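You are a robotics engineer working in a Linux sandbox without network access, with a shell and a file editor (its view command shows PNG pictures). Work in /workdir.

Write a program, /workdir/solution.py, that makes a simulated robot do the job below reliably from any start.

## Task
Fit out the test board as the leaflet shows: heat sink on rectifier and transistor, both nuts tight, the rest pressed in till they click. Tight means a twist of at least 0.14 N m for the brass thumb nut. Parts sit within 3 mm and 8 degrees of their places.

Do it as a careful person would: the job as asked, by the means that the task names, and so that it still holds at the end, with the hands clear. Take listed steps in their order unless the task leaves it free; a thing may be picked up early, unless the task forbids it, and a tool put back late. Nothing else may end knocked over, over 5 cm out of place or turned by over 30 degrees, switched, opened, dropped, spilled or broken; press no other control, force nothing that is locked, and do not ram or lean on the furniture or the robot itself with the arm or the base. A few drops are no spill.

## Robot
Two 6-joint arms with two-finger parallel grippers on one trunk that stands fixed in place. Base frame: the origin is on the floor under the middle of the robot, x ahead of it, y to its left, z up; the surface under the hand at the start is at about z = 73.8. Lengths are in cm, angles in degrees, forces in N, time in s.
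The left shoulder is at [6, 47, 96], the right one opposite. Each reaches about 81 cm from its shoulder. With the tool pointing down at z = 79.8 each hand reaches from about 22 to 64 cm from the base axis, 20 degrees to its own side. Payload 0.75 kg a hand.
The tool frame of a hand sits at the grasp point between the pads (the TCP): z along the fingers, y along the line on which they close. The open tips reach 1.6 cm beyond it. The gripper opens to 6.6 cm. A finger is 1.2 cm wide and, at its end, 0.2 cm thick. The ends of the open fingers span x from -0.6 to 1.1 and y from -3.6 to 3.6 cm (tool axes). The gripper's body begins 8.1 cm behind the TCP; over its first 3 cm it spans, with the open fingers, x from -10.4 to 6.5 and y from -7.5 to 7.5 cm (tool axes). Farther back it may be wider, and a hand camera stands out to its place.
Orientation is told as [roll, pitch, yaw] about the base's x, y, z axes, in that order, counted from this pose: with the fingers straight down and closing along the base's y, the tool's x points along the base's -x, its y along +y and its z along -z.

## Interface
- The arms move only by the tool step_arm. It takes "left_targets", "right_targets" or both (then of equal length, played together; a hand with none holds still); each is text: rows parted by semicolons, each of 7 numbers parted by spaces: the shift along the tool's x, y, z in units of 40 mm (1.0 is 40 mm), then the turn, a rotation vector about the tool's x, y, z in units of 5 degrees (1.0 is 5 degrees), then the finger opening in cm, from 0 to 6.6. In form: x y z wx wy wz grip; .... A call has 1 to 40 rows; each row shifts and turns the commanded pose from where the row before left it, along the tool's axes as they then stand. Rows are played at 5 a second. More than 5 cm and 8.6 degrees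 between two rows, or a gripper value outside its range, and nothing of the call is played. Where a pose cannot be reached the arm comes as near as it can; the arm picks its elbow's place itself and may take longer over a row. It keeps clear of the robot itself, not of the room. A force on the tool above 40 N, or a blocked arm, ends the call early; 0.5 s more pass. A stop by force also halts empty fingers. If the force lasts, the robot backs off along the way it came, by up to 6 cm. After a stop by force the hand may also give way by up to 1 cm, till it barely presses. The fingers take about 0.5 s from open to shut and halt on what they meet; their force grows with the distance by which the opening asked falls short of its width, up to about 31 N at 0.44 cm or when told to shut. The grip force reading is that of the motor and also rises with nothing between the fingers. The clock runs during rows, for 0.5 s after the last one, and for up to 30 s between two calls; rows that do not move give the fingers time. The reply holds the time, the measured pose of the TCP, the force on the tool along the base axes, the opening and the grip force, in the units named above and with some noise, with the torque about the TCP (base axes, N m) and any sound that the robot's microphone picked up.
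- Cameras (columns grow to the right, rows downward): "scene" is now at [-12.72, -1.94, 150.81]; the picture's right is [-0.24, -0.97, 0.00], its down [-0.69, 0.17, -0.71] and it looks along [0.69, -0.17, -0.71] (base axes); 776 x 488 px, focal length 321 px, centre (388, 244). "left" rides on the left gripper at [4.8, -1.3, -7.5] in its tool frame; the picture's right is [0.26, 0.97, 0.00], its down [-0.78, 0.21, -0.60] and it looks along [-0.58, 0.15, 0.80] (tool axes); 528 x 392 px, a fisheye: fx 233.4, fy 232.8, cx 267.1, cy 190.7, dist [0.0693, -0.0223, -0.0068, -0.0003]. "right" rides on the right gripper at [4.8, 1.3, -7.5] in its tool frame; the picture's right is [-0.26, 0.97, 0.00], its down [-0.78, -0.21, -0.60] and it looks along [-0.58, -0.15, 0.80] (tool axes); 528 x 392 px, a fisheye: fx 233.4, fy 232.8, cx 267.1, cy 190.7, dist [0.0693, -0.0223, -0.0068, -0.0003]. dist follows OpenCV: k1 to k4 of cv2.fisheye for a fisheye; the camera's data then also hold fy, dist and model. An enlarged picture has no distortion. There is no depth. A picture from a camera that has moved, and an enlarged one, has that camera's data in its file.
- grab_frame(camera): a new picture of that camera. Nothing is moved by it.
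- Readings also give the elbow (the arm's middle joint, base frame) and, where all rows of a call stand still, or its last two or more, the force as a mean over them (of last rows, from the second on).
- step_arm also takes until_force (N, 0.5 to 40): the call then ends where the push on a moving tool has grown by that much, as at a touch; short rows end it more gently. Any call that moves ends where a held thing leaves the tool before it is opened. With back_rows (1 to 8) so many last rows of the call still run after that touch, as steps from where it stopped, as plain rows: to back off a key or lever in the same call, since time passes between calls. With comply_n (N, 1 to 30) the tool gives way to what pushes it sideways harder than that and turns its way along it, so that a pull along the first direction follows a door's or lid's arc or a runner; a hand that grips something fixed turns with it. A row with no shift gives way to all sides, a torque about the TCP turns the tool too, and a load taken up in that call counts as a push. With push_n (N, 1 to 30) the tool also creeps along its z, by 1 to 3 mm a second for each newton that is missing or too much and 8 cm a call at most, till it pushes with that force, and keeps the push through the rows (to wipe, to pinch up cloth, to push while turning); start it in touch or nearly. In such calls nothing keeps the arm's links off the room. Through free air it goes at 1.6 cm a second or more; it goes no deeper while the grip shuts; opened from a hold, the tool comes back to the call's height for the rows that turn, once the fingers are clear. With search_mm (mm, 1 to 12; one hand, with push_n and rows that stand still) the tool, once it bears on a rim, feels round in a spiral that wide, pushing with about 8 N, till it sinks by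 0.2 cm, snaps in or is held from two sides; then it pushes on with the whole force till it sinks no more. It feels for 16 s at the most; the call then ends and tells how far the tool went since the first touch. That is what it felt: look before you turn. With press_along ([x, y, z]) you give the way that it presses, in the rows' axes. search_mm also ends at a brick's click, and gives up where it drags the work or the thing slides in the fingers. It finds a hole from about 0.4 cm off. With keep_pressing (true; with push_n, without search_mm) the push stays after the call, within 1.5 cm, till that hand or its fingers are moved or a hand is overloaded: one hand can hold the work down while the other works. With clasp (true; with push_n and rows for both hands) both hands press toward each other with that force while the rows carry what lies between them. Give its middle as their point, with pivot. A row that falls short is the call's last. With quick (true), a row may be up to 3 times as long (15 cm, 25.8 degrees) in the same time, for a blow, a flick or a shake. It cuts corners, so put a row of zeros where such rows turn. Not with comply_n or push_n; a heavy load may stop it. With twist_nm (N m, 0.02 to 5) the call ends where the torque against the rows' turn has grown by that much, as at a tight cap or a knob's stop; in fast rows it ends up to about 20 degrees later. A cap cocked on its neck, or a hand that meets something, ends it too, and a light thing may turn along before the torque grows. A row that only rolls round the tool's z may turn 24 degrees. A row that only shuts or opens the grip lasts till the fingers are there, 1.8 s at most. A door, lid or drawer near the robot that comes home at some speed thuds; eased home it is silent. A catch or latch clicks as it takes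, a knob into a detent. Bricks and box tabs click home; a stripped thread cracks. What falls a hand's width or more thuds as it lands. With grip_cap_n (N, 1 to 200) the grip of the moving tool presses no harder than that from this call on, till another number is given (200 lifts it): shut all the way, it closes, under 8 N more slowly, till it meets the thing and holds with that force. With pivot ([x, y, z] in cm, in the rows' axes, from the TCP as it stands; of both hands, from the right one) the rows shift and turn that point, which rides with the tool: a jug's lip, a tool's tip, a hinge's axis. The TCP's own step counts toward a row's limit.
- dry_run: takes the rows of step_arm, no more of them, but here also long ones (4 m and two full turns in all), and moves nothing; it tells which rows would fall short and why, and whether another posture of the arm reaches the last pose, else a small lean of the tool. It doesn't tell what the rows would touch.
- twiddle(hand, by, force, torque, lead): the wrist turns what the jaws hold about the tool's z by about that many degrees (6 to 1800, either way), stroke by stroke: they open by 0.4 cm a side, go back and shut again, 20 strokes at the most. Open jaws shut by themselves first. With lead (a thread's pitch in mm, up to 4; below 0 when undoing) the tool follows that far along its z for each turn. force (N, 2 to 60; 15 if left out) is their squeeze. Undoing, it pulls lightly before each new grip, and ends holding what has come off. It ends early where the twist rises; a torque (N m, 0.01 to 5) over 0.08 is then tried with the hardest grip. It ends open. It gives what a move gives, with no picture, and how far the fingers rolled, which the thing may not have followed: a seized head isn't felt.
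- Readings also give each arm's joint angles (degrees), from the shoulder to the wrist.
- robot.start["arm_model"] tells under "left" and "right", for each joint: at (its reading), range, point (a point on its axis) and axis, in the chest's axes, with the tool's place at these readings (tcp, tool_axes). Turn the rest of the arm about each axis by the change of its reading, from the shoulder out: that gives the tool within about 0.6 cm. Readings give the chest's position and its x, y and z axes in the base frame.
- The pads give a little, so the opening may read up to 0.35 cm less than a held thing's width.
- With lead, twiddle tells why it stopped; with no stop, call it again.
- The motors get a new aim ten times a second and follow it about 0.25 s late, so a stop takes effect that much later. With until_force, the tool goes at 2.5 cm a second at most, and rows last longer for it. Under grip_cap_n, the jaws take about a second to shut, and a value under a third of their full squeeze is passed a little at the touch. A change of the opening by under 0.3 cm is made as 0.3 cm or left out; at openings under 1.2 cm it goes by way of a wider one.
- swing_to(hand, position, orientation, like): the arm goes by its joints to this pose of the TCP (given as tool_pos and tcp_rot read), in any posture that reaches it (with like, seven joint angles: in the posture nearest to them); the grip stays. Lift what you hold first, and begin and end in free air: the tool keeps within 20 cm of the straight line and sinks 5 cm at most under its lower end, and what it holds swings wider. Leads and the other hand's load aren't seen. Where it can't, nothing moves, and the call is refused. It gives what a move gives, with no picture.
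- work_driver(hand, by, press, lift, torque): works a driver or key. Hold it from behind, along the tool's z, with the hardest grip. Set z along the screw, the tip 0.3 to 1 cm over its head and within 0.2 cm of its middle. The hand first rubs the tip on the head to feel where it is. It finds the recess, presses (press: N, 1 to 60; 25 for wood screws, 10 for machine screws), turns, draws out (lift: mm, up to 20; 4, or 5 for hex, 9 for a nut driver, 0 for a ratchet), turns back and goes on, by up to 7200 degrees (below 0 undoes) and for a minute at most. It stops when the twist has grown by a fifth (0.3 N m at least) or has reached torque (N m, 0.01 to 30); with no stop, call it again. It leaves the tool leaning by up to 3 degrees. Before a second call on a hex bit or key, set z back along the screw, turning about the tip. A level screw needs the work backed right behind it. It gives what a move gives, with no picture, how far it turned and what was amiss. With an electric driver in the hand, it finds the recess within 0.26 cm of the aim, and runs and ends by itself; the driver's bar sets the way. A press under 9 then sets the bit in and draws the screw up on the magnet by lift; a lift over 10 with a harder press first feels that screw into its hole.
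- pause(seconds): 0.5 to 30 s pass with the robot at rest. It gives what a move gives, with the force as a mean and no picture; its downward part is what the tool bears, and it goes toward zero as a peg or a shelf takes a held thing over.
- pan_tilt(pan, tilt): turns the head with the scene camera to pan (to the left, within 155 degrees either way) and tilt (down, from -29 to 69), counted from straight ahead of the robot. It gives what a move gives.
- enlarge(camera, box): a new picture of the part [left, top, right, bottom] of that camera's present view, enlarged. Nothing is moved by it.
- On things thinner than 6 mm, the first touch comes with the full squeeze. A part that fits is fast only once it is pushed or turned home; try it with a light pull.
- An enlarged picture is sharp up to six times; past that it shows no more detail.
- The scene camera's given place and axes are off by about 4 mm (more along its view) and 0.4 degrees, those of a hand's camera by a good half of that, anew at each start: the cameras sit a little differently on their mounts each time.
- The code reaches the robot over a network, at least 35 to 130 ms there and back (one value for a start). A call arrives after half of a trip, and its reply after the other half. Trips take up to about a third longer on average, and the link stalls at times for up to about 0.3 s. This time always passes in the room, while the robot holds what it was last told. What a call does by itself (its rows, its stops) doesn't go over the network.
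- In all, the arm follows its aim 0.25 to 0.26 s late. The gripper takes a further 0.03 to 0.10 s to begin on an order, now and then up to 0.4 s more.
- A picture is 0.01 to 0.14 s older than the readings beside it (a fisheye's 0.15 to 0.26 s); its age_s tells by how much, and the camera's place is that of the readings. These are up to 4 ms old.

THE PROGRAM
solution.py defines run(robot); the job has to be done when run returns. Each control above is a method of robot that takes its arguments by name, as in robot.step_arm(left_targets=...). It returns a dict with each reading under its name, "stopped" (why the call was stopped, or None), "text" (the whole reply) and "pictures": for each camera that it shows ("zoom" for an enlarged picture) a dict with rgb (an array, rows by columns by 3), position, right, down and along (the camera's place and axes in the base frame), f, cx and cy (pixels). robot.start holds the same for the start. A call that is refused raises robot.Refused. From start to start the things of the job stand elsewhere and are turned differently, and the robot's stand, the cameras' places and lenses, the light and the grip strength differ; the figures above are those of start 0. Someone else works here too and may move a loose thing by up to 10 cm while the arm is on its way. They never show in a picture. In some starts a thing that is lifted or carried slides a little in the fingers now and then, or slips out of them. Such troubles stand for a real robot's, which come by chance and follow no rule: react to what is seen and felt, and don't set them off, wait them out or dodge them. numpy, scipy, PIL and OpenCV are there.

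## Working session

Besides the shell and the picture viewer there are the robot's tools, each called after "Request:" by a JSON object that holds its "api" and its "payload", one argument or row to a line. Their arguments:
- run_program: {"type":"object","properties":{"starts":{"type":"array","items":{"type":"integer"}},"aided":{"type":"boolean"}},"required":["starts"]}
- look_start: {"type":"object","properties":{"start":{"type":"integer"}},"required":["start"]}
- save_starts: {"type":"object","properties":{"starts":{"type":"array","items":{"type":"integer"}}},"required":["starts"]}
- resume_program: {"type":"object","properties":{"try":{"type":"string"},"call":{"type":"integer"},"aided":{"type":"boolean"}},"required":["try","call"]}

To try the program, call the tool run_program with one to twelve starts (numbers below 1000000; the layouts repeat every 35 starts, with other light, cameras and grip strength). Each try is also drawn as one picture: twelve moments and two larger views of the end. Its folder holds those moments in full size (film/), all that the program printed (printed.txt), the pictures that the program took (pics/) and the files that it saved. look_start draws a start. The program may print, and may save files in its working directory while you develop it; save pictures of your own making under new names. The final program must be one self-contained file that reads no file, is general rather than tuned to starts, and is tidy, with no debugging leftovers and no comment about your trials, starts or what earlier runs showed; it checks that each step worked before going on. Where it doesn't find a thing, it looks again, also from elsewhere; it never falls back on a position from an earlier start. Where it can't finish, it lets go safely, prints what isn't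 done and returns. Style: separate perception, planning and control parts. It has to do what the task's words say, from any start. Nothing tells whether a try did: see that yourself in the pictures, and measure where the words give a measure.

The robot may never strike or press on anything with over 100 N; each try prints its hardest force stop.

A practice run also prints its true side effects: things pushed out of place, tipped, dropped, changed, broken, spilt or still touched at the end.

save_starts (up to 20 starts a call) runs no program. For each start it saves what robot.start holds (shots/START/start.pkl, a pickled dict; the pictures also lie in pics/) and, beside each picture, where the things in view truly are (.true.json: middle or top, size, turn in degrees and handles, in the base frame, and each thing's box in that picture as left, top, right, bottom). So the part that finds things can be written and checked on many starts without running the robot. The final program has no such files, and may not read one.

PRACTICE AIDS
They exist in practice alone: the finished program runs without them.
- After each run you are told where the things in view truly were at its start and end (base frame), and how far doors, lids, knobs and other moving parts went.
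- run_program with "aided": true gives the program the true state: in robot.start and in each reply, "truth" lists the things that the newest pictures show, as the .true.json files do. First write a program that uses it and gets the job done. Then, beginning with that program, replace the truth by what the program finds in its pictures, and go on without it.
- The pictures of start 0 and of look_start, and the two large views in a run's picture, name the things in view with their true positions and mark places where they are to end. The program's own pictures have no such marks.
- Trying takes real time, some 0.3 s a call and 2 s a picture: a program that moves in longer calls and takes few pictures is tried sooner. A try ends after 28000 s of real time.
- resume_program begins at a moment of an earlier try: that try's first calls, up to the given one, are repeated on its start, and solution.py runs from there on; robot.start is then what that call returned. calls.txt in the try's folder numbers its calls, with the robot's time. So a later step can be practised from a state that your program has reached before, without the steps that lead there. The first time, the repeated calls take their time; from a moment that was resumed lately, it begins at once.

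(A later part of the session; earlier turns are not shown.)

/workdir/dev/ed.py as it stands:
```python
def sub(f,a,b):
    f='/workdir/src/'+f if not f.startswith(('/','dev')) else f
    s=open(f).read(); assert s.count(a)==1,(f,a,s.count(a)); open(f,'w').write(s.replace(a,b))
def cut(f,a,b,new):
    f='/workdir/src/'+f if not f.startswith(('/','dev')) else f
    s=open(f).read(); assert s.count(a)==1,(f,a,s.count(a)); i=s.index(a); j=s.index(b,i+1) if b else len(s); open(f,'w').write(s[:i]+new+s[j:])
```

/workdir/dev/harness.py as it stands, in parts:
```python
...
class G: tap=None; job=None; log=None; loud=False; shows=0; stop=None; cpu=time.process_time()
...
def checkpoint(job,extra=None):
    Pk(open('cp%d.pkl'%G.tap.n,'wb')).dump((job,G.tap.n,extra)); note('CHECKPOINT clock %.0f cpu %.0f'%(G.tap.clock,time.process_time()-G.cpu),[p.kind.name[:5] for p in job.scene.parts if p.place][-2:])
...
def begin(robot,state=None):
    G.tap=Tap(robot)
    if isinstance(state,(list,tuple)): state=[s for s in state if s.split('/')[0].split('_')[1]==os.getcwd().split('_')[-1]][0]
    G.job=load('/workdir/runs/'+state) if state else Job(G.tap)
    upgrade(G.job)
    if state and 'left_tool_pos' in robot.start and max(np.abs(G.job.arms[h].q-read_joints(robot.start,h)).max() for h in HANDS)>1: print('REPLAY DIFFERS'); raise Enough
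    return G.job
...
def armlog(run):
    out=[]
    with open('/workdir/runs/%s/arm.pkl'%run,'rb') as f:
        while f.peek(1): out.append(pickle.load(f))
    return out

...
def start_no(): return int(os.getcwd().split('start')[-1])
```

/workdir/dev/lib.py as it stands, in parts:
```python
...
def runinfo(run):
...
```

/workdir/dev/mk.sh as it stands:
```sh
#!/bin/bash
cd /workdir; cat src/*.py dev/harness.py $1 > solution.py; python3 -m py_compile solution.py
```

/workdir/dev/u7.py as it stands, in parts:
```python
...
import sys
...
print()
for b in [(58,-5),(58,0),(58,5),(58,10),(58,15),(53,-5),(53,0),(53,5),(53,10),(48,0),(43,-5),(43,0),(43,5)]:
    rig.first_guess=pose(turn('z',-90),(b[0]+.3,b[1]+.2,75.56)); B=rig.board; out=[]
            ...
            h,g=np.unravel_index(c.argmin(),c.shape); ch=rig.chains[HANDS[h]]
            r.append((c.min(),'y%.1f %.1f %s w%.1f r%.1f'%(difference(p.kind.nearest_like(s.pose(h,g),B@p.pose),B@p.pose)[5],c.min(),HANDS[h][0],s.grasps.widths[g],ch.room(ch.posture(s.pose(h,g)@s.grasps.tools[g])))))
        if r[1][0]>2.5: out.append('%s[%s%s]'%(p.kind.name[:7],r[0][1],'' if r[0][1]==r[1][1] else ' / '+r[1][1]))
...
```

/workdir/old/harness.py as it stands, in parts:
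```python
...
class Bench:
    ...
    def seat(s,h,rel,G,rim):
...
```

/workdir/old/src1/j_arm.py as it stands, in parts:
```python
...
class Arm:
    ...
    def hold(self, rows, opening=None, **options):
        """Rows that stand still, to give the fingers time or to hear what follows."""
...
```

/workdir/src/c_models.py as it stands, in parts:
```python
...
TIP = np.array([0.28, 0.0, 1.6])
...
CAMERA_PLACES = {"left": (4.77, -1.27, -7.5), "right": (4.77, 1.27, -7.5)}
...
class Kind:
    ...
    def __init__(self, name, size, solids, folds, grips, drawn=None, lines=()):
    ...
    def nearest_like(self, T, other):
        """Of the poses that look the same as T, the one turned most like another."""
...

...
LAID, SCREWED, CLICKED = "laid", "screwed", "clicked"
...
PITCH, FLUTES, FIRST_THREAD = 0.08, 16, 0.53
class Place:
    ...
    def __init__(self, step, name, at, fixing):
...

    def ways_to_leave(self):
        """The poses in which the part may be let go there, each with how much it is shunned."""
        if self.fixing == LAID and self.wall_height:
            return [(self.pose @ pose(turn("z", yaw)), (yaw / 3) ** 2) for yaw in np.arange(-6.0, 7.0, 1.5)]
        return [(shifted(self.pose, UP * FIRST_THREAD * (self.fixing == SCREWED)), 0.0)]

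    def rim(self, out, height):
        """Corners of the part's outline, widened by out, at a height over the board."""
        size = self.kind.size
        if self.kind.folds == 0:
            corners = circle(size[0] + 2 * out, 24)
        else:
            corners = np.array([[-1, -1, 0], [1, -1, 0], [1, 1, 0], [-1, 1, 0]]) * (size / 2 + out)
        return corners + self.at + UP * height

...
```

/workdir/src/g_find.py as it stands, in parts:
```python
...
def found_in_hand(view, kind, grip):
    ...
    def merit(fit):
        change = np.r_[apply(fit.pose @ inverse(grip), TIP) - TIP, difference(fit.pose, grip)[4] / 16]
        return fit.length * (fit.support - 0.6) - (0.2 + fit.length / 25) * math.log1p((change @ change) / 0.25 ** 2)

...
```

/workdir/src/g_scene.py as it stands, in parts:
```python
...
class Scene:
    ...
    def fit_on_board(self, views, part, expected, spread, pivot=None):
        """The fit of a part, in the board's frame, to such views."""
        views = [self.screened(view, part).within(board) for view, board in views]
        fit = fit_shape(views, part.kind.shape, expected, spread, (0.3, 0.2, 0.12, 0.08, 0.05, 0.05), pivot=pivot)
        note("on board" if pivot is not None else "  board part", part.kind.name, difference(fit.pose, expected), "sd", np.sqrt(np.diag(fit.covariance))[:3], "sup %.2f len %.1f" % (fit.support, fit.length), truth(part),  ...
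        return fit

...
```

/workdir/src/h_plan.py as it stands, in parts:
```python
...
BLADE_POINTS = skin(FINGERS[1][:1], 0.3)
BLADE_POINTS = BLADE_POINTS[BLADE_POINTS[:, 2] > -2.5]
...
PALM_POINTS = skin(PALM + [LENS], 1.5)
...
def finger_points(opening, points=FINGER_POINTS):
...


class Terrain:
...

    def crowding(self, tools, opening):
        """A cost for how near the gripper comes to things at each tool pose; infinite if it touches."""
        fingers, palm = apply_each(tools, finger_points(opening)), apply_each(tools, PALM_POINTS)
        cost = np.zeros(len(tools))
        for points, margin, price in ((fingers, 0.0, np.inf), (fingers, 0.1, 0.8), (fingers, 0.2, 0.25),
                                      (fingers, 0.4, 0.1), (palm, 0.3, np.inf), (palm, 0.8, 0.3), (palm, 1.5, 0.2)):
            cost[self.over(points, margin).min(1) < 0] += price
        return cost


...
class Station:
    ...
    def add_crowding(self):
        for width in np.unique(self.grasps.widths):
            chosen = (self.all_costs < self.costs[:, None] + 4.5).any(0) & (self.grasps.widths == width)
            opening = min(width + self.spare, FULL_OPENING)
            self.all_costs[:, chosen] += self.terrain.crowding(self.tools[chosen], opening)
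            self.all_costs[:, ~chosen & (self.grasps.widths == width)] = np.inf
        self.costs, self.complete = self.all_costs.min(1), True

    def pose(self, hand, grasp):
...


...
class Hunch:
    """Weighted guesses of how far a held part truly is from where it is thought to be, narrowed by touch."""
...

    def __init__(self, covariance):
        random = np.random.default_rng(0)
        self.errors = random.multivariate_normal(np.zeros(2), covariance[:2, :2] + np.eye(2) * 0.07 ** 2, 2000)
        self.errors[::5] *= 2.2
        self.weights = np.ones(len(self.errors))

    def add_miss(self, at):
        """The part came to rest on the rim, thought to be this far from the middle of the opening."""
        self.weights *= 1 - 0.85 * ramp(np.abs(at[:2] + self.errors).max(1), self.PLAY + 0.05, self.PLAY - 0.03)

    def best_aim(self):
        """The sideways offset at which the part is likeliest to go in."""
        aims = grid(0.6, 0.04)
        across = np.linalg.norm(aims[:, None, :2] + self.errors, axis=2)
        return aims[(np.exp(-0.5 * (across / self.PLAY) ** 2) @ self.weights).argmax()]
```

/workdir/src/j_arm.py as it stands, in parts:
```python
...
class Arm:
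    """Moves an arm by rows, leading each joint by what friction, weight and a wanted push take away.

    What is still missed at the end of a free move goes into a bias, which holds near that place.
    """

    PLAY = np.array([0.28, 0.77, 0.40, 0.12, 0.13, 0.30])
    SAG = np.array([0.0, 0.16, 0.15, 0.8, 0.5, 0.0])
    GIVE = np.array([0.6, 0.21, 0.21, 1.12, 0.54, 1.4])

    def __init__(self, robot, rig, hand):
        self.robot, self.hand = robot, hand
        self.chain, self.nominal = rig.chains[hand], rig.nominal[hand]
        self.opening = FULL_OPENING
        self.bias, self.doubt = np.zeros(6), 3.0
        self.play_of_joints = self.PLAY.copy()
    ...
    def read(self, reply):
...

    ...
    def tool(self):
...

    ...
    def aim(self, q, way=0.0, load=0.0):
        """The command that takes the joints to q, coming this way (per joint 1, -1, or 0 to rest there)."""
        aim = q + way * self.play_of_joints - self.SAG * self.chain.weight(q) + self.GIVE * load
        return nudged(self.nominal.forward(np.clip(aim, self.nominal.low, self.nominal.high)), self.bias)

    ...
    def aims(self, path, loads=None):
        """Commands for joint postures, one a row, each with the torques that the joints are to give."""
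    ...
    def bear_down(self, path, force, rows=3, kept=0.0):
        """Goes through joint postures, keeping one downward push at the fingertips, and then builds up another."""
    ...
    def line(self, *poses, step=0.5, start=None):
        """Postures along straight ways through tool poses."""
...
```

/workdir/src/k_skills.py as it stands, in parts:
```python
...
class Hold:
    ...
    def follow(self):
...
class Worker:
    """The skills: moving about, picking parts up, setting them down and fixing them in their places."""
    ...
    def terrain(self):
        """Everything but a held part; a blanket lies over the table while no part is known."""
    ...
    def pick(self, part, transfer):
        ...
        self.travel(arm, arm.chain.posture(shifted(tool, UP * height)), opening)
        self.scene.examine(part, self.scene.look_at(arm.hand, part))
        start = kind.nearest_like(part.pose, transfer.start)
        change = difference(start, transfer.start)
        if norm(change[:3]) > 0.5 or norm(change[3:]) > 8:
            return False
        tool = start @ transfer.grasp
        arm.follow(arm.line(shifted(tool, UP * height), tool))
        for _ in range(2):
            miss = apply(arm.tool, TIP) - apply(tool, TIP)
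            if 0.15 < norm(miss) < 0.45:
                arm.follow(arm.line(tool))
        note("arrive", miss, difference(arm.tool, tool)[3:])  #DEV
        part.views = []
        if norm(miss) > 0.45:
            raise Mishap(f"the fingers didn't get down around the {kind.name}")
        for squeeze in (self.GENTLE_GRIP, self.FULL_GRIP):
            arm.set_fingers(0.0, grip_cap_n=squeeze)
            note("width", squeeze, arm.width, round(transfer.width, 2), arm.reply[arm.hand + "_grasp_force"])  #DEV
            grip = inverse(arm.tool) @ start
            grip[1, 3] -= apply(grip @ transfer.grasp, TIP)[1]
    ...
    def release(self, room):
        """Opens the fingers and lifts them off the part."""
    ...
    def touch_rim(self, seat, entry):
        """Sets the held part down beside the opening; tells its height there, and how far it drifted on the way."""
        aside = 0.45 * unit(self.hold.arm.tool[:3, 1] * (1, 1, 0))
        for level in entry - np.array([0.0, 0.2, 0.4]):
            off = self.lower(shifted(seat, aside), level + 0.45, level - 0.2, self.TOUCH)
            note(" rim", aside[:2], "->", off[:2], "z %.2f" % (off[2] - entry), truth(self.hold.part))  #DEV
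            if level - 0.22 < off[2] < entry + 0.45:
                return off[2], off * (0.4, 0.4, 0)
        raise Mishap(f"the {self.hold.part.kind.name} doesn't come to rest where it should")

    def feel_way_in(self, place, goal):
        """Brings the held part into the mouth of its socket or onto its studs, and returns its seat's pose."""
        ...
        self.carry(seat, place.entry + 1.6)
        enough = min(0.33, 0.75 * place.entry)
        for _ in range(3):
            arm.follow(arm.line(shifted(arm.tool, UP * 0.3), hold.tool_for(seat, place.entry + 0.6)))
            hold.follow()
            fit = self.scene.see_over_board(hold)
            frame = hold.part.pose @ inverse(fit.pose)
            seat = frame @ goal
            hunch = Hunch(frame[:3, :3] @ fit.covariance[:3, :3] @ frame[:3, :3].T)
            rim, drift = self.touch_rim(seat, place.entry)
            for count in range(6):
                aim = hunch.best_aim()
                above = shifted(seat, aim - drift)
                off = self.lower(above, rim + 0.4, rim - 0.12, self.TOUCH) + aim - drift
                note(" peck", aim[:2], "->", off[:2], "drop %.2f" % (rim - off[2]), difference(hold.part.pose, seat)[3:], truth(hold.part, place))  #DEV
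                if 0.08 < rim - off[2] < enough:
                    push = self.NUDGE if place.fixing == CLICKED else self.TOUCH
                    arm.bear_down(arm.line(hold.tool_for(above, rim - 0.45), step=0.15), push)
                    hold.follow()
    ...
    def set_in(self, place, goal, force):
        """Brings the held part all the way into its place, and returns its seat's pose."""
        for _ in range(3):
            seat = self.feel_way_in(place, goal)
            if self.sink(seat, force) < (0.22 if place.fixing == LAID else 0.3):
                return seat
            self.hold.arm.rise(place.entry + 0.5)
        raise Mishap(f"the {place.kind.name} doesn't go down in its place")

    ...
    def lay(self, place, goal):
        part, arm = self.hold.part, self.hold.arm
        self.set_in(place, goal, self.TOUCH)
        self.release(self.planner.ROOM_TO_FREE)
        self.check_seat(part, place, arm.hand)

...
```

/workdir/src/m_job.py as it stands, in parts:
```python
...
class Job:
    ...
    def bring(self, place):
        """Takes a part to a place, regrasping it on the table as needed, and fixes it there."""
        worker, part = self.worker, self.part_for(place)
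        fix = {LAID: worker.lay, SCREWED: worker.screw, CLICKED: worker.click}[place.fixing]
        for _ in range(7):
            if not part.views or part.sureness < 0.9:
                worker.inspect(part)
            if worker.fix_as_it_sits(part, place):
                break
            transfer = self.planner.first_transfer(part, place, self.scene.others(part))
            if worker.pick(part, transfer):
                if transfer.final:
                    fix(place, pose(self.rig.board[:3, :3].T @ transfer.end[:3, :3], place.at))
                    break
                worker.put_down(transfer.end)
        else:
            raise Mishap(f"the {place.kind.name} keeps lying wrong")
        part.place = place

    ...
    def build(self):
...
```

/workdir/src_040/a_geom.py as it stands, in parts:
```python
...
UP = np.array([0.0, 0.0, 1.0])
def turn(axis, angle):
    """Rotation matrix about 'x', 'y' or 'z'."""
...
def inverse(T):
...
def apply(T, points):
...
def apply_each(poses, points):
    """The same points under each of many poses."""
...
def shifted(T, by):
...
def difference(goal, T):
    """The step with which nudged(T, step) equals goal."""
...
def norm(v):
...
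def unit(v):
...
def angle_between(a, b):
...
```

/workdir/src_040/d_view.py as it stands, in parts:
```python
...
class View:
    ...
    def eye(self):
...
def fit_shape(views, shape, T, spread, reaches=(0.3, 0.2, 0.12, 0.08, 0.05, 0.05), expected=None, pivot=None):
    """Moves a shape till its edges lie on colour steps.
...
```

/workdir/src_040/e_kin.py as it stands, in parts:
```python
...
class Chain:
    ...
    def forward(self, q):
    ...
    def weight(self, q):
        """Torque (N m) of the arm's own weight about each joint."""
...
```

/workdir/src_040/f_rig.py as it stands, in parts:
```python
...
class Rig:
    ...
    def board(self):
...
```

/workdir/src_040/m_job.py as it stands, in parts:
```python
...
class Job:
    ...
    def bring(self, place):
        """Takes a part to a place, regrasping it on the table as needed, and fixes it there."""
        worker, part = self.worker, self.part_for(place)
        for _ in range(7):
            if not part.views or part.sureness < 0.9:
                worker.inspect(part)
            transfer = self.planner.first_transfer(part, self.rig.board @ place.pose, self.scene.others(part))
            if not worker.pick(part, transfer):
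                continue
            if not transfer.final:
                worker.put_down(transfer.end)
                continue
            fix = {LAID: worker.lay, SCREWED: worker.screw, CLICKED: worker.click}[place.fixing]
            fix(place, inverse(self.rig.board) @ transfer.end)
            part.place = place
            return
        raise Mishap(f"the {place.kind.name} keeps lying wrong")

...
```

```bash
cd /workdir; sed -i 's|difference(fit.pose, grip)\[4\] / 16\]|difference(fit.pose, grip)[4] / 10]|' src/g_find.py; cat > dev/w4.py <<'EOF'
exec(open('/workdir/dev/lib.py').read())
import sys,re
def vec(s): return np.array(s.split(),float)
rows=[]
for d in sorted(sum((glob.glob('/workdir/runs/%s*'%a) for a in sys.argv[1:]),[])):
    run=os.path.basename(d); L={r['n']:r for r in armlog(run)}; rig=runinfo(run)[1].rig; cur=None
    for l in open(d+'/log.txt'):
        n=int(l.split()[0]); v=re.findall(r'\[([^]]*)\]',l)
        if ' on board ' in l: cur=dict(run=run,n=n,kind=l.split('on board ')[1].split(' [')[0],pecks=[],sd=vec(v[1])); rows.append(cur)
        elif '  rim ' in l and cur: cur['z']=float(l.split(' z ')[1].split()[0])
        elif '  peck ' in l and cur and 'true' in l:
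            r=L[n]; T=rig.chains[r['hand']].forward(r['q']); cur['ray']=T[:3,:3]@unit(TIP-np.array(CAMERA_PLACES[r['hand']]))
            cur['pecks'].append(vec(v[3])[:2]-vec(v[1]))
E=[]
for c in rows:
    if not c['pecks']: continue
    e=np.mean(c['pecks'],0); h=unit(c['ray'][:2]); E.append((e@h,e@[-h[1],h[0]],c['z'],norm(c['ray'][:2]),len(c['pecks'])))
    if len(c['pecks'])>1: print(c['run'][:3],c['run'][9:],c['n'],c['kind'][:9],len(c['pecks']),'err',e,'z',c['z'],'ray',c['ray'],'sd',c['sd'])
E=np.array(E); print(len(E),'mean',E.mean(0),'sd',E.std(0),'pecks',np.bincount(E[:,4].astype(int))); print(np.corrcoef(E[:,:3].T))
EOF
OMP_NUM_THREADS=1 python3 dev/w4.py 040 041
```

```text
040 0 139 heat sink 2 err [-0.12  0.13] z 0.1 ray [ 0.14 -0.14 -0.98] sd [0.02 0.01 0.02]
040 0 636 choke 6 err [-0.19 -0.13] z -0.34 ray [ 0.34  0.13 -0.93] sd [0.05 0.04 0.12]
040 0 647 choke 6 err [-0.15 -0.18] z -0.38 ray [ 0.34  0.14 -0.93] sd [0.06 0.04 0.12]
040 0 658 choke 6 err [-0.14 -0.10] z -0.33 ray [ 0.34  0.14 -0.93] sd [0.06 0.04 0.12]
040 0 722 transform 4 err [-0.21  0.03] z -0.15 ray [ 0.83 -0.13 -0.54] sd [0.02 0.06 0.04]
040 0 761 grey capa 6 err [ 0.30 -0.12] z 0.44 ray [ 0.38 -0.13 -0.92] sd [0.06 0.04 0.08]
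040 1 57 transisto 2 err [-0.12  0.09] z -0.12 ray [ 0.83 -0.39 -0.39] sd [0.05 0.09 0.05]
040 10 55 rectifier 2 err [-0.05 -0.04] z -0.07 ray [-0.12 -0.03 -0.99] sd [0.02 0.03 0.04]
040 10 472 black cap 2 err [-0.07 -0.05] z -0.04 ray [ 0.99 -0.15 -0.08] sd [0.03 0.08 0.02]
040 10 484 black cap 2 err [ 0.01 -0.01] z -0.04 ray [ 0.99 -0.15 -0.07] sd [0.03 0.09 0.02]
040 10 560 purple ca 6 err [0.07 0.04] z -0.1 ray [-0.24 -0.38 -0.89] sd [0.03 0.03 0.06]
040 10 608 blue can 6 err [0.08 0.14] z 0.37 ray [ 0.12  0.06 -0.99] sd [0.04 0.05 0.13]
040 10 618 blue can 6 err [0.08 0.15] z 0.3 ray [ 0.13  0.06 -0.99] sd [0.04 0.05 0.13]
040 10 628 blue can 6 err [0.05 0.07] z 0.27 ray [ 0.13  0.07 -0.99] sd [0.05 0.05 0.13]
040 10 638 blue can 6 err [0.10 0.13] z 0.38 ray [ 0.13  0.04 -0.99] sd [0.05 0.05 0.13]
040 10 674 blue can 6 err [0.02 0.05] z -0.04 ray [-0.23 -0.38 -0.90] sd [0.03 0.03 0.05]
040 10 684 blue can 5 err [0.04 0.03] z -0.17 ray [-0.24 -0.39 -0.89] sd [0.04 0.04 0.07]
040 10 699 blue can 6 err [ 0.01 -0.01] z 0.01 ray [-0.23 -0.37 -0.90] sd [0.03 0.03 0.05]
040 10 711 blue can 3 err [0.06 0.12] z -0.22 ray [-0.25 -0.40 -0.88] sd [0.03 0.03 0.06]
040 10 773 blue can 6 err [-0.06  0.04] z -0.05 ray [-0.04 -0.33 -0.94] sd [0.03 0.03 0.05]
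040 10 820 blue can 2 err [-0.01  0.01] z -0.02 ray [-0.13 -0.31 -0.94] sd [0.02 0.03 0.04]
040 10 848 blue can 2 err [-0.05 -0.04] z 0.01 ray [-0.43 -0.10 -0.90] sd [0.02 0.03 0.04]
040 10 870 relay 2 err [0.02 0.05] z -0.25 ray [-0.13 -0.43 -0.89] sd [0.03 0.04 0.07]
040 10 947 control c 6 err [-0.17 -0.05] z 1.33 ray [ 0.60  0.16 -0.79] sd [0.04 0.03 0.05]
040 10 957 control c 6 err [-0.17 -0.05] z 1.14 ray [ 0.60  0.14 -0.79] sd [0.03 0.03 0.05]
040 10 967 control c 6 err [-0.16 -0.06] z 1.13 ray [ 0.60  0.14 -0.79] sd [0.03 0.03 0.05]
040 10 977 control c 6 err [-0.17 -0.09] z 1.02 ray [ 0.60  0.14 -0.79] sd [0.03 0.03 0.05]
040 3 666 grey capa 2 err [0.18 0.14] z 0.11 ray [ 0.35 -0.14 -0.93] sd [0.05 0.03 0.09]
040 3 835 blue can 4 err [-0.02  0.06] z -0.09 ray [ 0.23 -0.08 -0.97] sd [0.04 0.06 0.11]
040 3 878 relay 4 err [-0.06 -0.05] z -0.03 ray [-0.12 -0.04 -0.99] sd [0.03 0.04 0.05]
040 3 893 relay 2 err [ 0.04 -0.04] z -0.24 ray [-0.11 -0.03 -0.99] sd [0.03 0.04 0.06]
040 3 923 yellow ca 4 err [-0.02 -0.01] z -0.06 ray [ 0.41 -0.12 -0.90] sd [0.06 0.05 0.11]
040 3 937 yellow ca 5 err [-0.03  0.03] z -0.04 ray [ 0.39 -0.13 -0.91] sd [0.06 0.05 0.11]
040 3 970 buzzer 5 err [-0.07 -0.00] z 0.04 ray [-0.16 -0.03 -0.99] sd [0.04 0.05 0.13]
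040 3 1042 control c 6 err [-0.00 -0.01] z 0.05 ray [-0.45 -0.12 -0.89] sd [0.03 0.01 0.03]
040 3 1052 control c 2 err [0.05 0.02] z 0.04 ray [-0.45 -0.11 -0.89] sd [0.03 0.01 0.03]
040 3 1090 fuse carr 3 err [ 0.00 -0.01] z -0.02 ray [-0.12  0.45 -0.89] sd [0.03 0.03 0.04]
040 5 400 choke 5 err [-0.11 -0.13] z -0.36 ray [ 0.27  0.14 -0.95] sd [0.06 0.03 0.12]
040 5 475 black cap 2 err [-0.01 -0.01] z -0.21 ray [ 0.31  0.14 -0.94] sd [0.05 0.03 0.09]
040 5 613 relay 2 err [-0.02 -0.04] z -0.08 ray [-0.12 -0.27 -0.96] sd [0.03 0.03 0.06]
040 7 413 choke 2 err [-0.10 -0.04] z -0.09 ray [ 0.29 -0.15 -0.95] sd [0.06 0.03 0.13]
041 1 595 choke 6 err [-0.21 -0.10] z -0.36 ray [ 0.31  0.14 -0.94] sd [0.06 0.04 0.13]
041 1 606 choke 3 err [-0.13 -0.06] z -0.2 ray [ 0.31  0.13 -0.94] sd [0.05 0.03 0.13]
041 1 700 black cap 4 err [-0.45  0.04] z -0.51 ray [ 0.05 -0.12 -0.99] sd [0.07 0.05 0.12]
041 5 84 transisto 2 err [ 0.01 -0.02] z 0.04 ray [-0.11  0.10 -0.99] sd [0.02 0.03 0.04]
041 5 561 black cap 6 err [-0.06 -0.11] z -0.15 ray [ 0.41  0.12 -0.90] sd [0.05 0.04 0.09]
041 5 742 buzzer 2 err [0.02 0.03] z -0.01 ray [-0.17  0.35 -0.92] sd [0.03 0.03 0.06]
041 8 52 rectifier 2 err [-0.01 -0.03] z 0.03 ray [ 0.77  0.62 -0.14] sd [0.05 0.07 0.02]
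041 8 79 transisto 6 err [-0.28 -0.01] z -0.17 ray [ 0.99 -0.05 -0.11] sd [0.04 0.12 0.03]
041 8 89 transisto 6 err [-0.23 -0.08] z 0.1 ray [ 1.00 -0.05 -0.04] sd [0.04 0.12 0.02]
041 8 99 transisto 6 err [-0.32 -0.04] z 0.07 ray [ 1.00 -0.04 -0.02] sd [0.05 0.12 0.03]
041 8 137 transisto 6 err [-0.15 -0.04] z -0.05 ray [ 0.99 -0.04 -0.14] sd [0.04 0.12 0.03]
041 8 147 transisto 6 err [-0.13 -0.02] z -0.07 ray [ 0.99 -0.04 -0.14] sd [0.04 0.12 0.03]
041 8 157 transisto 6 err [-0.16 -0.02] z -0.03 ray [ 0.99 -0.05 -0.14] sd [0.04 0.12 0.03]
041 8 194 transisto 6 err [-0.14 -0.02] z -0.07 ray [ 0.99 -0.05 -0.14] sd [0.04 0.12 0.03]
041 8 204 transisto 6 err [-0.13 -0.03] z -0.02 ray [ 0.99 -0.04 -0.14] sd [0.04 0.12 0.03]
041 8 214 transisto 6 err [-0.12 -0.00] z -0.02 ray [ 0.99 -0.04 -0.13] sd [0.04 0.12 0.03]
041 8 252 transisto 6 err [-0.13 -0.07] z -0.06 ray [ 0.99 -0.05 -0.14] sd [0.04 0.12 0.03]
041 8 262 transisto 6 err [-0.16 -0.05] z -0.05 ray [ 0.99 -0.04 -0.14] sd [0.04 0.12 0.03]
041 8 272 transisto 6 err [-0.10 -0.02] z -0.07 ray [ 0.99 -0.05 -0.14] sd [0.04 0.12 0.03]
041 8 309 transisto 6 err [-0.18 -0.03] z -0.03 ray [ 0.99 -0.05 -0.14] sd [0.04 0.12 0.02]
041 8 319 transisto 6 err [-0.15 -0.03] z -0.11 ray [ 0.99 -0.04 -0.14] sd [0.04 0.12 0.03]
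041 8 329 transisto 6 err [-0.20  0.00] z -0.02 ray [ 0.99 -0.04 -0.14] sd [0.04 0.12 0.02]
041 8 368 transisto 6 err [-0.01 -0.03] z -0.18 ray [ 0.27  0.17 -0.95] sd [0.03 0.04 0.08]
041 8 378 transisto 6 err [-0.05 -0.02] z -0.11 ray [ 0.26  0.17 -0.95] sd [0.03 0.03 0.08]
041 8 389 transisto 2 err [-0.04  0.01] z -0.04 ray [ 0.25  0.17 -0.95] sd [0.03 0.03 0.08]
133 mean [-0.03 -0.01 -0.03  0.46  2.77] sd [0.11 0.06 0.26 0.27 2.17] pecks [ 0 67 18  3  5  4 36]
[[1.00 0.33 0.17]
 [0.33 1.00 0.19]
 [0.17 0.19 1.00]]
```

```bash
cd /workdir; cat > /tmp/p3.py <<'EOF'
exec(open('/workdir/dev/ed.py').read())
f='c_models.py'
cut(f,'''        """The poses in which the part may be let go there''','''    def rim(self''','''        """The poses in which the part may be let go there, each with how much it is shunned.

        A part that is only laid in its socket drops into line from a small turn, or with one end still raised.
        """
        if self.fixing == LAID and self.wall_height:
            return [(pose(turn("z", yaw) @ turn("y", roll), self.at + UP * self.kind.size[0] * abs(math.radians(roll)) / 2),
                     0.5 * abs(yaw) + 0.3 * abs(roll)) for yaw in (0, -1.5, 1.5) for roll in (0, -3, 3, -5.5, 5.5)]
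        return [(shifted(self.pose, UP * FIRST_THREAD * (self.fixing == SCREWED)), 0.0)]

''')
f='h_plan.py'
sub(f,'''    def crowding(self, tools, opening):
        """A cost for how near the gripper comes to things at each tool pose; infinite if it touches."""
        fingers, palm = apply_each(tools, finger_points(opening)), apply_each(tools, PALM_POINTS)
''','''    def crowding(self, tools, opening, shut=None):
        """A cost for how near the gripper, open and shut to a width, comes to things; infinite if it touches."""
        fingers = np.vstack([finger_points(opening), finger_points(shut or opening, BLADE_POINTS)])
        fingers, palm = apply_each(tools, fingers), apply_each(tools, PALM_POINTS)
''')
sub(f,"self.terrain.crowding(self.tools[chosen], opening)","self.terrain.crowding(self.tools[chosen], opening, width)")
cut(f,'''    def __init__(self, covariance):''','''    def add_miss''','''    def __init__(self, covariance, line_of_sight):
        covariance = covariance + np.eye(3) * 0.07 ** 2 + np.outer(line_of_sight, line_of_sight) * 0.15 ** 2
        self.errors = np.random.default_rng(0).multivariate_normal(np.zeros(3), covariance, 3000)
        self.errors[::5] *= 2.2
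        self.weights = np.ones(len(self.errors))

    def add_height(self, height):
        """The part touched the rim, thought to be this far over it."""
        self.weights *= 0.02 + np.exp(-0.5 * ((height + self.errors[:, 2]) / 0.09) ** 2)

''')
sub(f,"np.abs(at[:2] + self.errors).max(1)","np.abs(at + self.errors)[:, :2].max(1)")
sub(f,"np.linalg.norm(aims[:, None, :2] + self.errors, axis=2)","np.linalg.norm(aims[:, None, :2] + self.errors[:, :2], axis=2)")
f='k_skills.py'
sub(f,'''            hunch = Hunch(frame[:3, :3] @ fit.covariance[:3, :3] @ frame[:3, :3].T)
            rim, drift = self.touch_rim(seat, place.entry)
''','''            hunch = Hunch(frame[:3, :3] @ fit.covariance[:3, :3] @ frame[:3, :3].T,
                          unit(hold.part.centre - apply(arm.tool, CAMERA_PLACES[arm.hand])))
            rim, drift = self.touch_rim(seat, place.entry)
            hunch.add_height(rim - place.entry + 0.04)
''')
sub(f,'''        aside = 0.45 * unit(self.hold.arm.tool[:3, 1] * (1, 1, 0))
''','''        aside = 0.45 * unit((self.hold.arm.tool[:3, 1] + 50 * seat[:3, 2]) * (1, 1, 0))
''')
sub(f,'''        self.set_in(place, goal, self.TOUCH)
        self.release(self.planner.ROOM_TO_FREE)
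''','''        seat = self.set_in(place, goal, self.TOUCH)
        if angle_between(seat[:3, 2], UP) > 2:
            downhill = unit(seat[:3, 2] * (1, 1, 0))
            arm.bear_down(arm.line(shifted(arm.tool, 0.2 * downhill), step=0.07), 1.0, kept=1.0)
        self.release(self.planner.ROOM_TO_FREE)
''')
sub(f,'''        self.feel_way_in(place, goal)
        arm.bear_down(''','''        self.feel_way_in(place, shifted(goal, -UP * FIRST_THREAD))
        arm.bear_down(''')
sub(f,'''        for _ in range(2):
            miss = apply(arm.tool, TIP) - apply(tool, TIP)
            if 0.15 < norm(miss) < 0.45:
                arm.follow(arm.line(tool))
''','''        for last in (False, False, False, True):
            miss = apply(arm.tool, TIP) - apply(tool, TIP)
            if last or norm(miss) < 0.17 or miss[2] > 0.45:
                break
            arm.follow(arm.line(tool))
''')
sub('m_job.py',"fix(place, pose(self.rig.board[:3, :3].T @ transfer.end[:3, :3], place.at))","fix(place, inverse(self.rig.board) @ transfer.end)")
f='j_arm.py'
sub(f,'''    PLAY = np.array([0.28, 0.77, 0.40, 0.12, 0.13, 0.30])
''','''    PLAY = np.array([0.28, 0.27, 0.40, 0.12, 0.13, 0.30])
    PLAY_UNDER_WEIGHT = np.array([0.0, 0.064, 0.0, 0.0, 0.0, 0.0])
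''')
sub(f,'''        aim = q + way * self.play_of_joints - self.SAG * self.chain.weight(q) + self.GIVE * load
''','''        weight = self.chain.weight(q)
        aim = q + way * (self.play_of_joints + self.PLAY_UNDER_WEIGHT * abs(weight)) - self.SAG * weight + self.GIVE * load
''')
f='g_scene.py'
sub(f,"fit = fit_shape(views, part.kind.shape, expected, spread,","fit = fit_shape(views, part.kind.with_lid, expected, spread,")
sub('dev/u7.py',"'y%.1f %.1f %s w%.1f r%.1f'%(difference(p.kind.nearest_like(s.pose(h,g),B@p.pose),B@p.pose)[5],","'%s %.1f %s w%.1f r%.1f'%(difference(p.kind.nearest_like(s.pose(h,g),B@p.pose),B@p.pose)[3::2].round(1),")
sub('dev/u7.py',",(53,10),(48,0),(43,-5),(43,0),(43,5)]","]")
EOF
python3 /tmp/p3.py; grep -n "def unit" -A4 src/a_geom.py; OMP_NUM_THREADS=1 python3 dev/u7.py | tail -n +2
```

```text
79:def unit(v):
80-    v = np.asarray(v, float)
81-    return v / np.maximum(np.linalg.norm(v, axis=-1, keepdims=True), 1e-9)
82-
83-
(58, -5) rectifi[[3.00 0.00] 6.7 r w3.9 r0.2 / [-5.50 -0.00] 8.6 r w3.9 r0.1] transis[[5.50 1.50] 6.5 r w3.6 r0.5] heat si[[0.00 0.00] 2.7 r w6.1 r4.9]
(58, 0) rectifi[[0.00 0.00] 3.5 l w2.8 r0.5] transis[[0.00 0.00] 3.9 l w4.2 r1.8 / [3.00 0.00] 5.4 l w4.2 r0.7]
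(58, 5) transis[[0.00 0.00] 2.4 l w4.2 r8.5 / [0.00 0.00] 2.8 l w4.2 r6.2] nut[[ 0.00 -0.00] 2.5 l w2.1 r4.2] choke[[0.00 0.00] 2.5 r w3.3 r5.8 / [0.00 0.00] 2.6 r w3.3 r5.8]
(58, 10) choke[[0.00 0.00] 2.8 l w3.3 r5.5 / [0.00 0.00] 3.0 l w3.3 r5.5]
(58, 15) 
(53, -5) rectifi[[ 0.00 -0.00] 2.5 r w3.9 r7.6 / [0.00 0.00] 3.0 r w3.9 r5.2]
(53, 0) transis[[0.00 0.00] 2.0 l w4.2 r9.0 / [0.00 0.00] 2.5 l w4.2 r8.4]
(53, 5) 
```

```bash
cd /workdir; for d in runs/040_start* runs/041_start*; do f=$(ls -tr $d/cp*.pkl | head -1); echo $d $(stat -c %y $f | cut -c12-19) $(stat -c %y $d/log.txt | cut -c12-19) $(tail -1 $d/log.txt | cut -c1-40); done; cat > /tmp/p4.py <<'EOF'
exec(open('/workdir/dev/ed.py').read())
f='k_skills.py'
sub(f,'''        aside = 0.45 * unit((self.hold.arm.tool[:3, 1] + 50 * seat[:3, 2]) * (1, 1, 0))
''','''        aside = unit(self.hold.arm.tool[:3, 1] * (1, 1, 0))
        aside *= 0.45 if aside @ seat[:3, 2] > -0.02 else -0.45
''')
sub(f,"if angle_between(seat[:3, 2], UP) > 2:","if angle_between(goal[:3, 2], UP) > 1:")
EOF
python3 /tmp/p4.py; cat > dev/x1.py <<'EOF'
def run(robot):
    G.views=[]; G.max_mishaps=4
    if 35<=start_no()<350: Worker.tighten_nuts=lambda s:setattr(s,'nuts_tight',True)
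    try:
        job=begin(robot); job.build(); print('checked',job.checked)
    except Enough as e: print('end',e)
    checkpoint(job,G.views)
EOF
bash dev/mk.sh dev/x1.py
```

```text
runs/040_start0 00:32:03 01:01:00 784 CHECKPOINT clock 2048 cpu 76 ['choke
runs/040_start1 00:32:31 00:53:20 613 CHECKPOINT clock 1603 cpu 60 ['nut',
runs/040_start10 00:32:02 01:08:34 990 CHECKPOINT clock 2461 cpu 90 ['relay
runs/040_start3 00:31:52 01:07:52 1100 CHECKPOINT clock 2654 cpu 72 ['fuse
runs/040_start5 00:32:04 00:56:40 698 CHECKPOINT clock 1758 cpu 58 ['relay
runs/040_start7 00:32:20 00:49:23 574 CHECKPOINT clock 1352 cpu 61 ['choke
runs/041_start1 01:51:14 02:23:14 920 CHECKPOINT clock 2378 cpu 129 ['purp
runs/041_start5 01:51:18 02:19:18 874 CHECKPOINT clock 2015 cpu 83 ['blue
runs/041_start8 01:51:09 02:06:32 402 CHECKPOINT clock 1017 cpu 130 ['rect
```

```bash
cd /workdir; cat > /tmp/p5.py <<'EOF'
exec(open('/workdir/dev/ed.py').read())
f='h_plan.py'
sub(f,'''        fingers = np.vstack([finger_points(opening), finger_points(shut or opening, BLADE_POINTS)])
''','''        if len(tools) > 300:
            return np.concatenate([self.crowding(half, opening, shut) for half in np.array_split(tools, 2)])
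        fingers = np.vstack([finger_points(opening), finger_points(shut or opening, BLADE_POINTS)])
''')
EOF
python3 /tmp/p5.py; cat >> dev/r5.py <<'EOF'
import resource; print('RSS MB',resource.getrusage(resource.RUSAGE_SELF).ru_maxrss/1024)
EOF
export OMP_NUM_THREADS=1; python3 dev/r5.py 8 > /tmp/a & python3 dev/r5.py 2 > /tmp/b; wait; cat /tmp/a /tmp/b | cut -c1-200; free -m; nproc
```

```text
8 [58.30 -4.80 75.56]
   rectifier 1.2+0.8s right final cost 8.7 w 3.9 lean 51 57 room 20 0
   transisto 0.0+0.5s right final cost 8.5 w 3.6 lean 50 50 room 21 1
   heat sink 0.0+1.0s right stage cost 6.2 w 5.0 lean 0 0 room 12 17 | right final cost 4.7 w 6.1 lean 50 50 room 12 5
   black cap 0.8+0.3s right final cost 3.7 w 3.6 lean 40 50 room 36 2
   choke     0.4+0.6s right stage cost 3.9 w 3.0 lean 0 1 room 21 27 | right final cost 2.4 w 3.0 lean 51 45 room 24 12
   transform 0.3+0.1s right final cost 1.7 w 2.4 lean 20 20 room 34 12
   grey capa 0.2+0.1s right final cost 2.3 w 3.6 lean 40 50 room 15 12
   black cap 0.0+1.3s left stage cost 6.2 w 2.6 lean 15 15 room 9 12 | left final cost 3.7 w 3.6 lean 40 50 room 21 3
   purple ca 1.0+3.3s left stage cost 4.2 w 1.2 lean 0 0 room 20 16 | right final cost 2.5 w 1.2 lean 45 45 room 13 23
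   blue can  0.7+2.4s left stage cost 4.0 w 1.6 lean 10 10 room 12 12 | right final cost 2.3 w 1.6 lean 45 45 room 12 19
   blue can  0.4+0.2s right final cost 2.3 w 1.6 lean 45 45 room 20 14
   relay     0.3+0.2s right final cost 2.9 w 2.1 lean 40 40 room 15 5
   yellow ca 0.0+1.3s left stage cost 4.2 w 2.6 lean 0 0 room 14 16 | left final cost 2.6 w 2.6 lean 45 45 room 25 10
   buzzer    0.7+0.3s right final cost 1.6 w 1.5 lean 5 5 room 15 13
   control c 0.2+0.5s right stage cost 4.6 w 4.4 lean 42 55 room 27 8 | right final cost 1.8 w 4.4 lean 20 20 room 30 9
   fuse carr 0.0+1.5s right stage cost 4.4 w 3.0 lean 35 55 room 10 23 | left final cost 1.9 w 3.0 lean 25 25 room 13 10
RSS MB 223.89453125
2 [58.30  0.20 75.56]
   transisto 1.6+0.4s left final cost 7.1 w 4.2 lean 50 50 room 22 2
   rectifier 0.0+2.1s right stage cost 8.1 w 2.8 lean 30 30 room 24 5 | left final cost 5.8 w 2.8 lean 50 50 room 16 1
   heat sink 0.0+0.5s left final cost 4.3 w 6.1 lean 50 50 room 10 7
   nut       0.4+0.4s left final cost 2.1 w 2.1 lean 35 35 room 12 9
   black cap 0.8+0.3s left final cost 3.6 w 3.6 lean 40 50 room 11 3
   choke     0.4+0.3s right final cost 3.6 w 3.0 lean 40 55 room 5 5
   transform 0.3+0.1s right final cost 2.0 w 2.4 lean 35 35 room 26 11
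   grey capa 0.2+0.3s right final cost 3.4 w 3.6 lean 40 50 room 18 3
   black cap 0.0+0.1s left final cost 2.3 w 3.6 lean 45 45 room 25 12
   blue can  1.0+0.2s left final cost 2.4 w 1.6 lean 40 50 room 8 10
   purple ca 0.7+0.4s left final cost 3.7 w 1.2 lean 40 50 room 18 3
   blue can  0.4+0.2s right final cost 2.4 w 1.6 lean 40 50 room 31 12
   relay     0.3+0.4s right stage cost 3.8 w 2.1 lean 15 15 room 10 30 | left final cost 2.2 w 2.1 lean 35 35 room 7 9
   yellow ca 0.0+1.0s left stage cost 4.2 w 2.6 lean 5 5 room 20 21 | left final cost 2.5 w 2.6 lean 45 45 room 28 17
   control c 0.3+0.8s right stage cost 5.2 w 4.4 lean 42 55 room 26 26 | left final cost 2.2 w 4.4 lean 35 35 room 7 10
   fuse carr 0.0+1.2s right stage cost 4.0 w 3.0 lean 40 50 room 14 21 | left final cost 1.6 w 3.0 lean 10 10 room 14 11
RSS MB 216.67578125
               total        used        free      shared  buff/cache   available
Mem:            3984         352        3490          13         376        3632
Swap:              0           0           0
1
```

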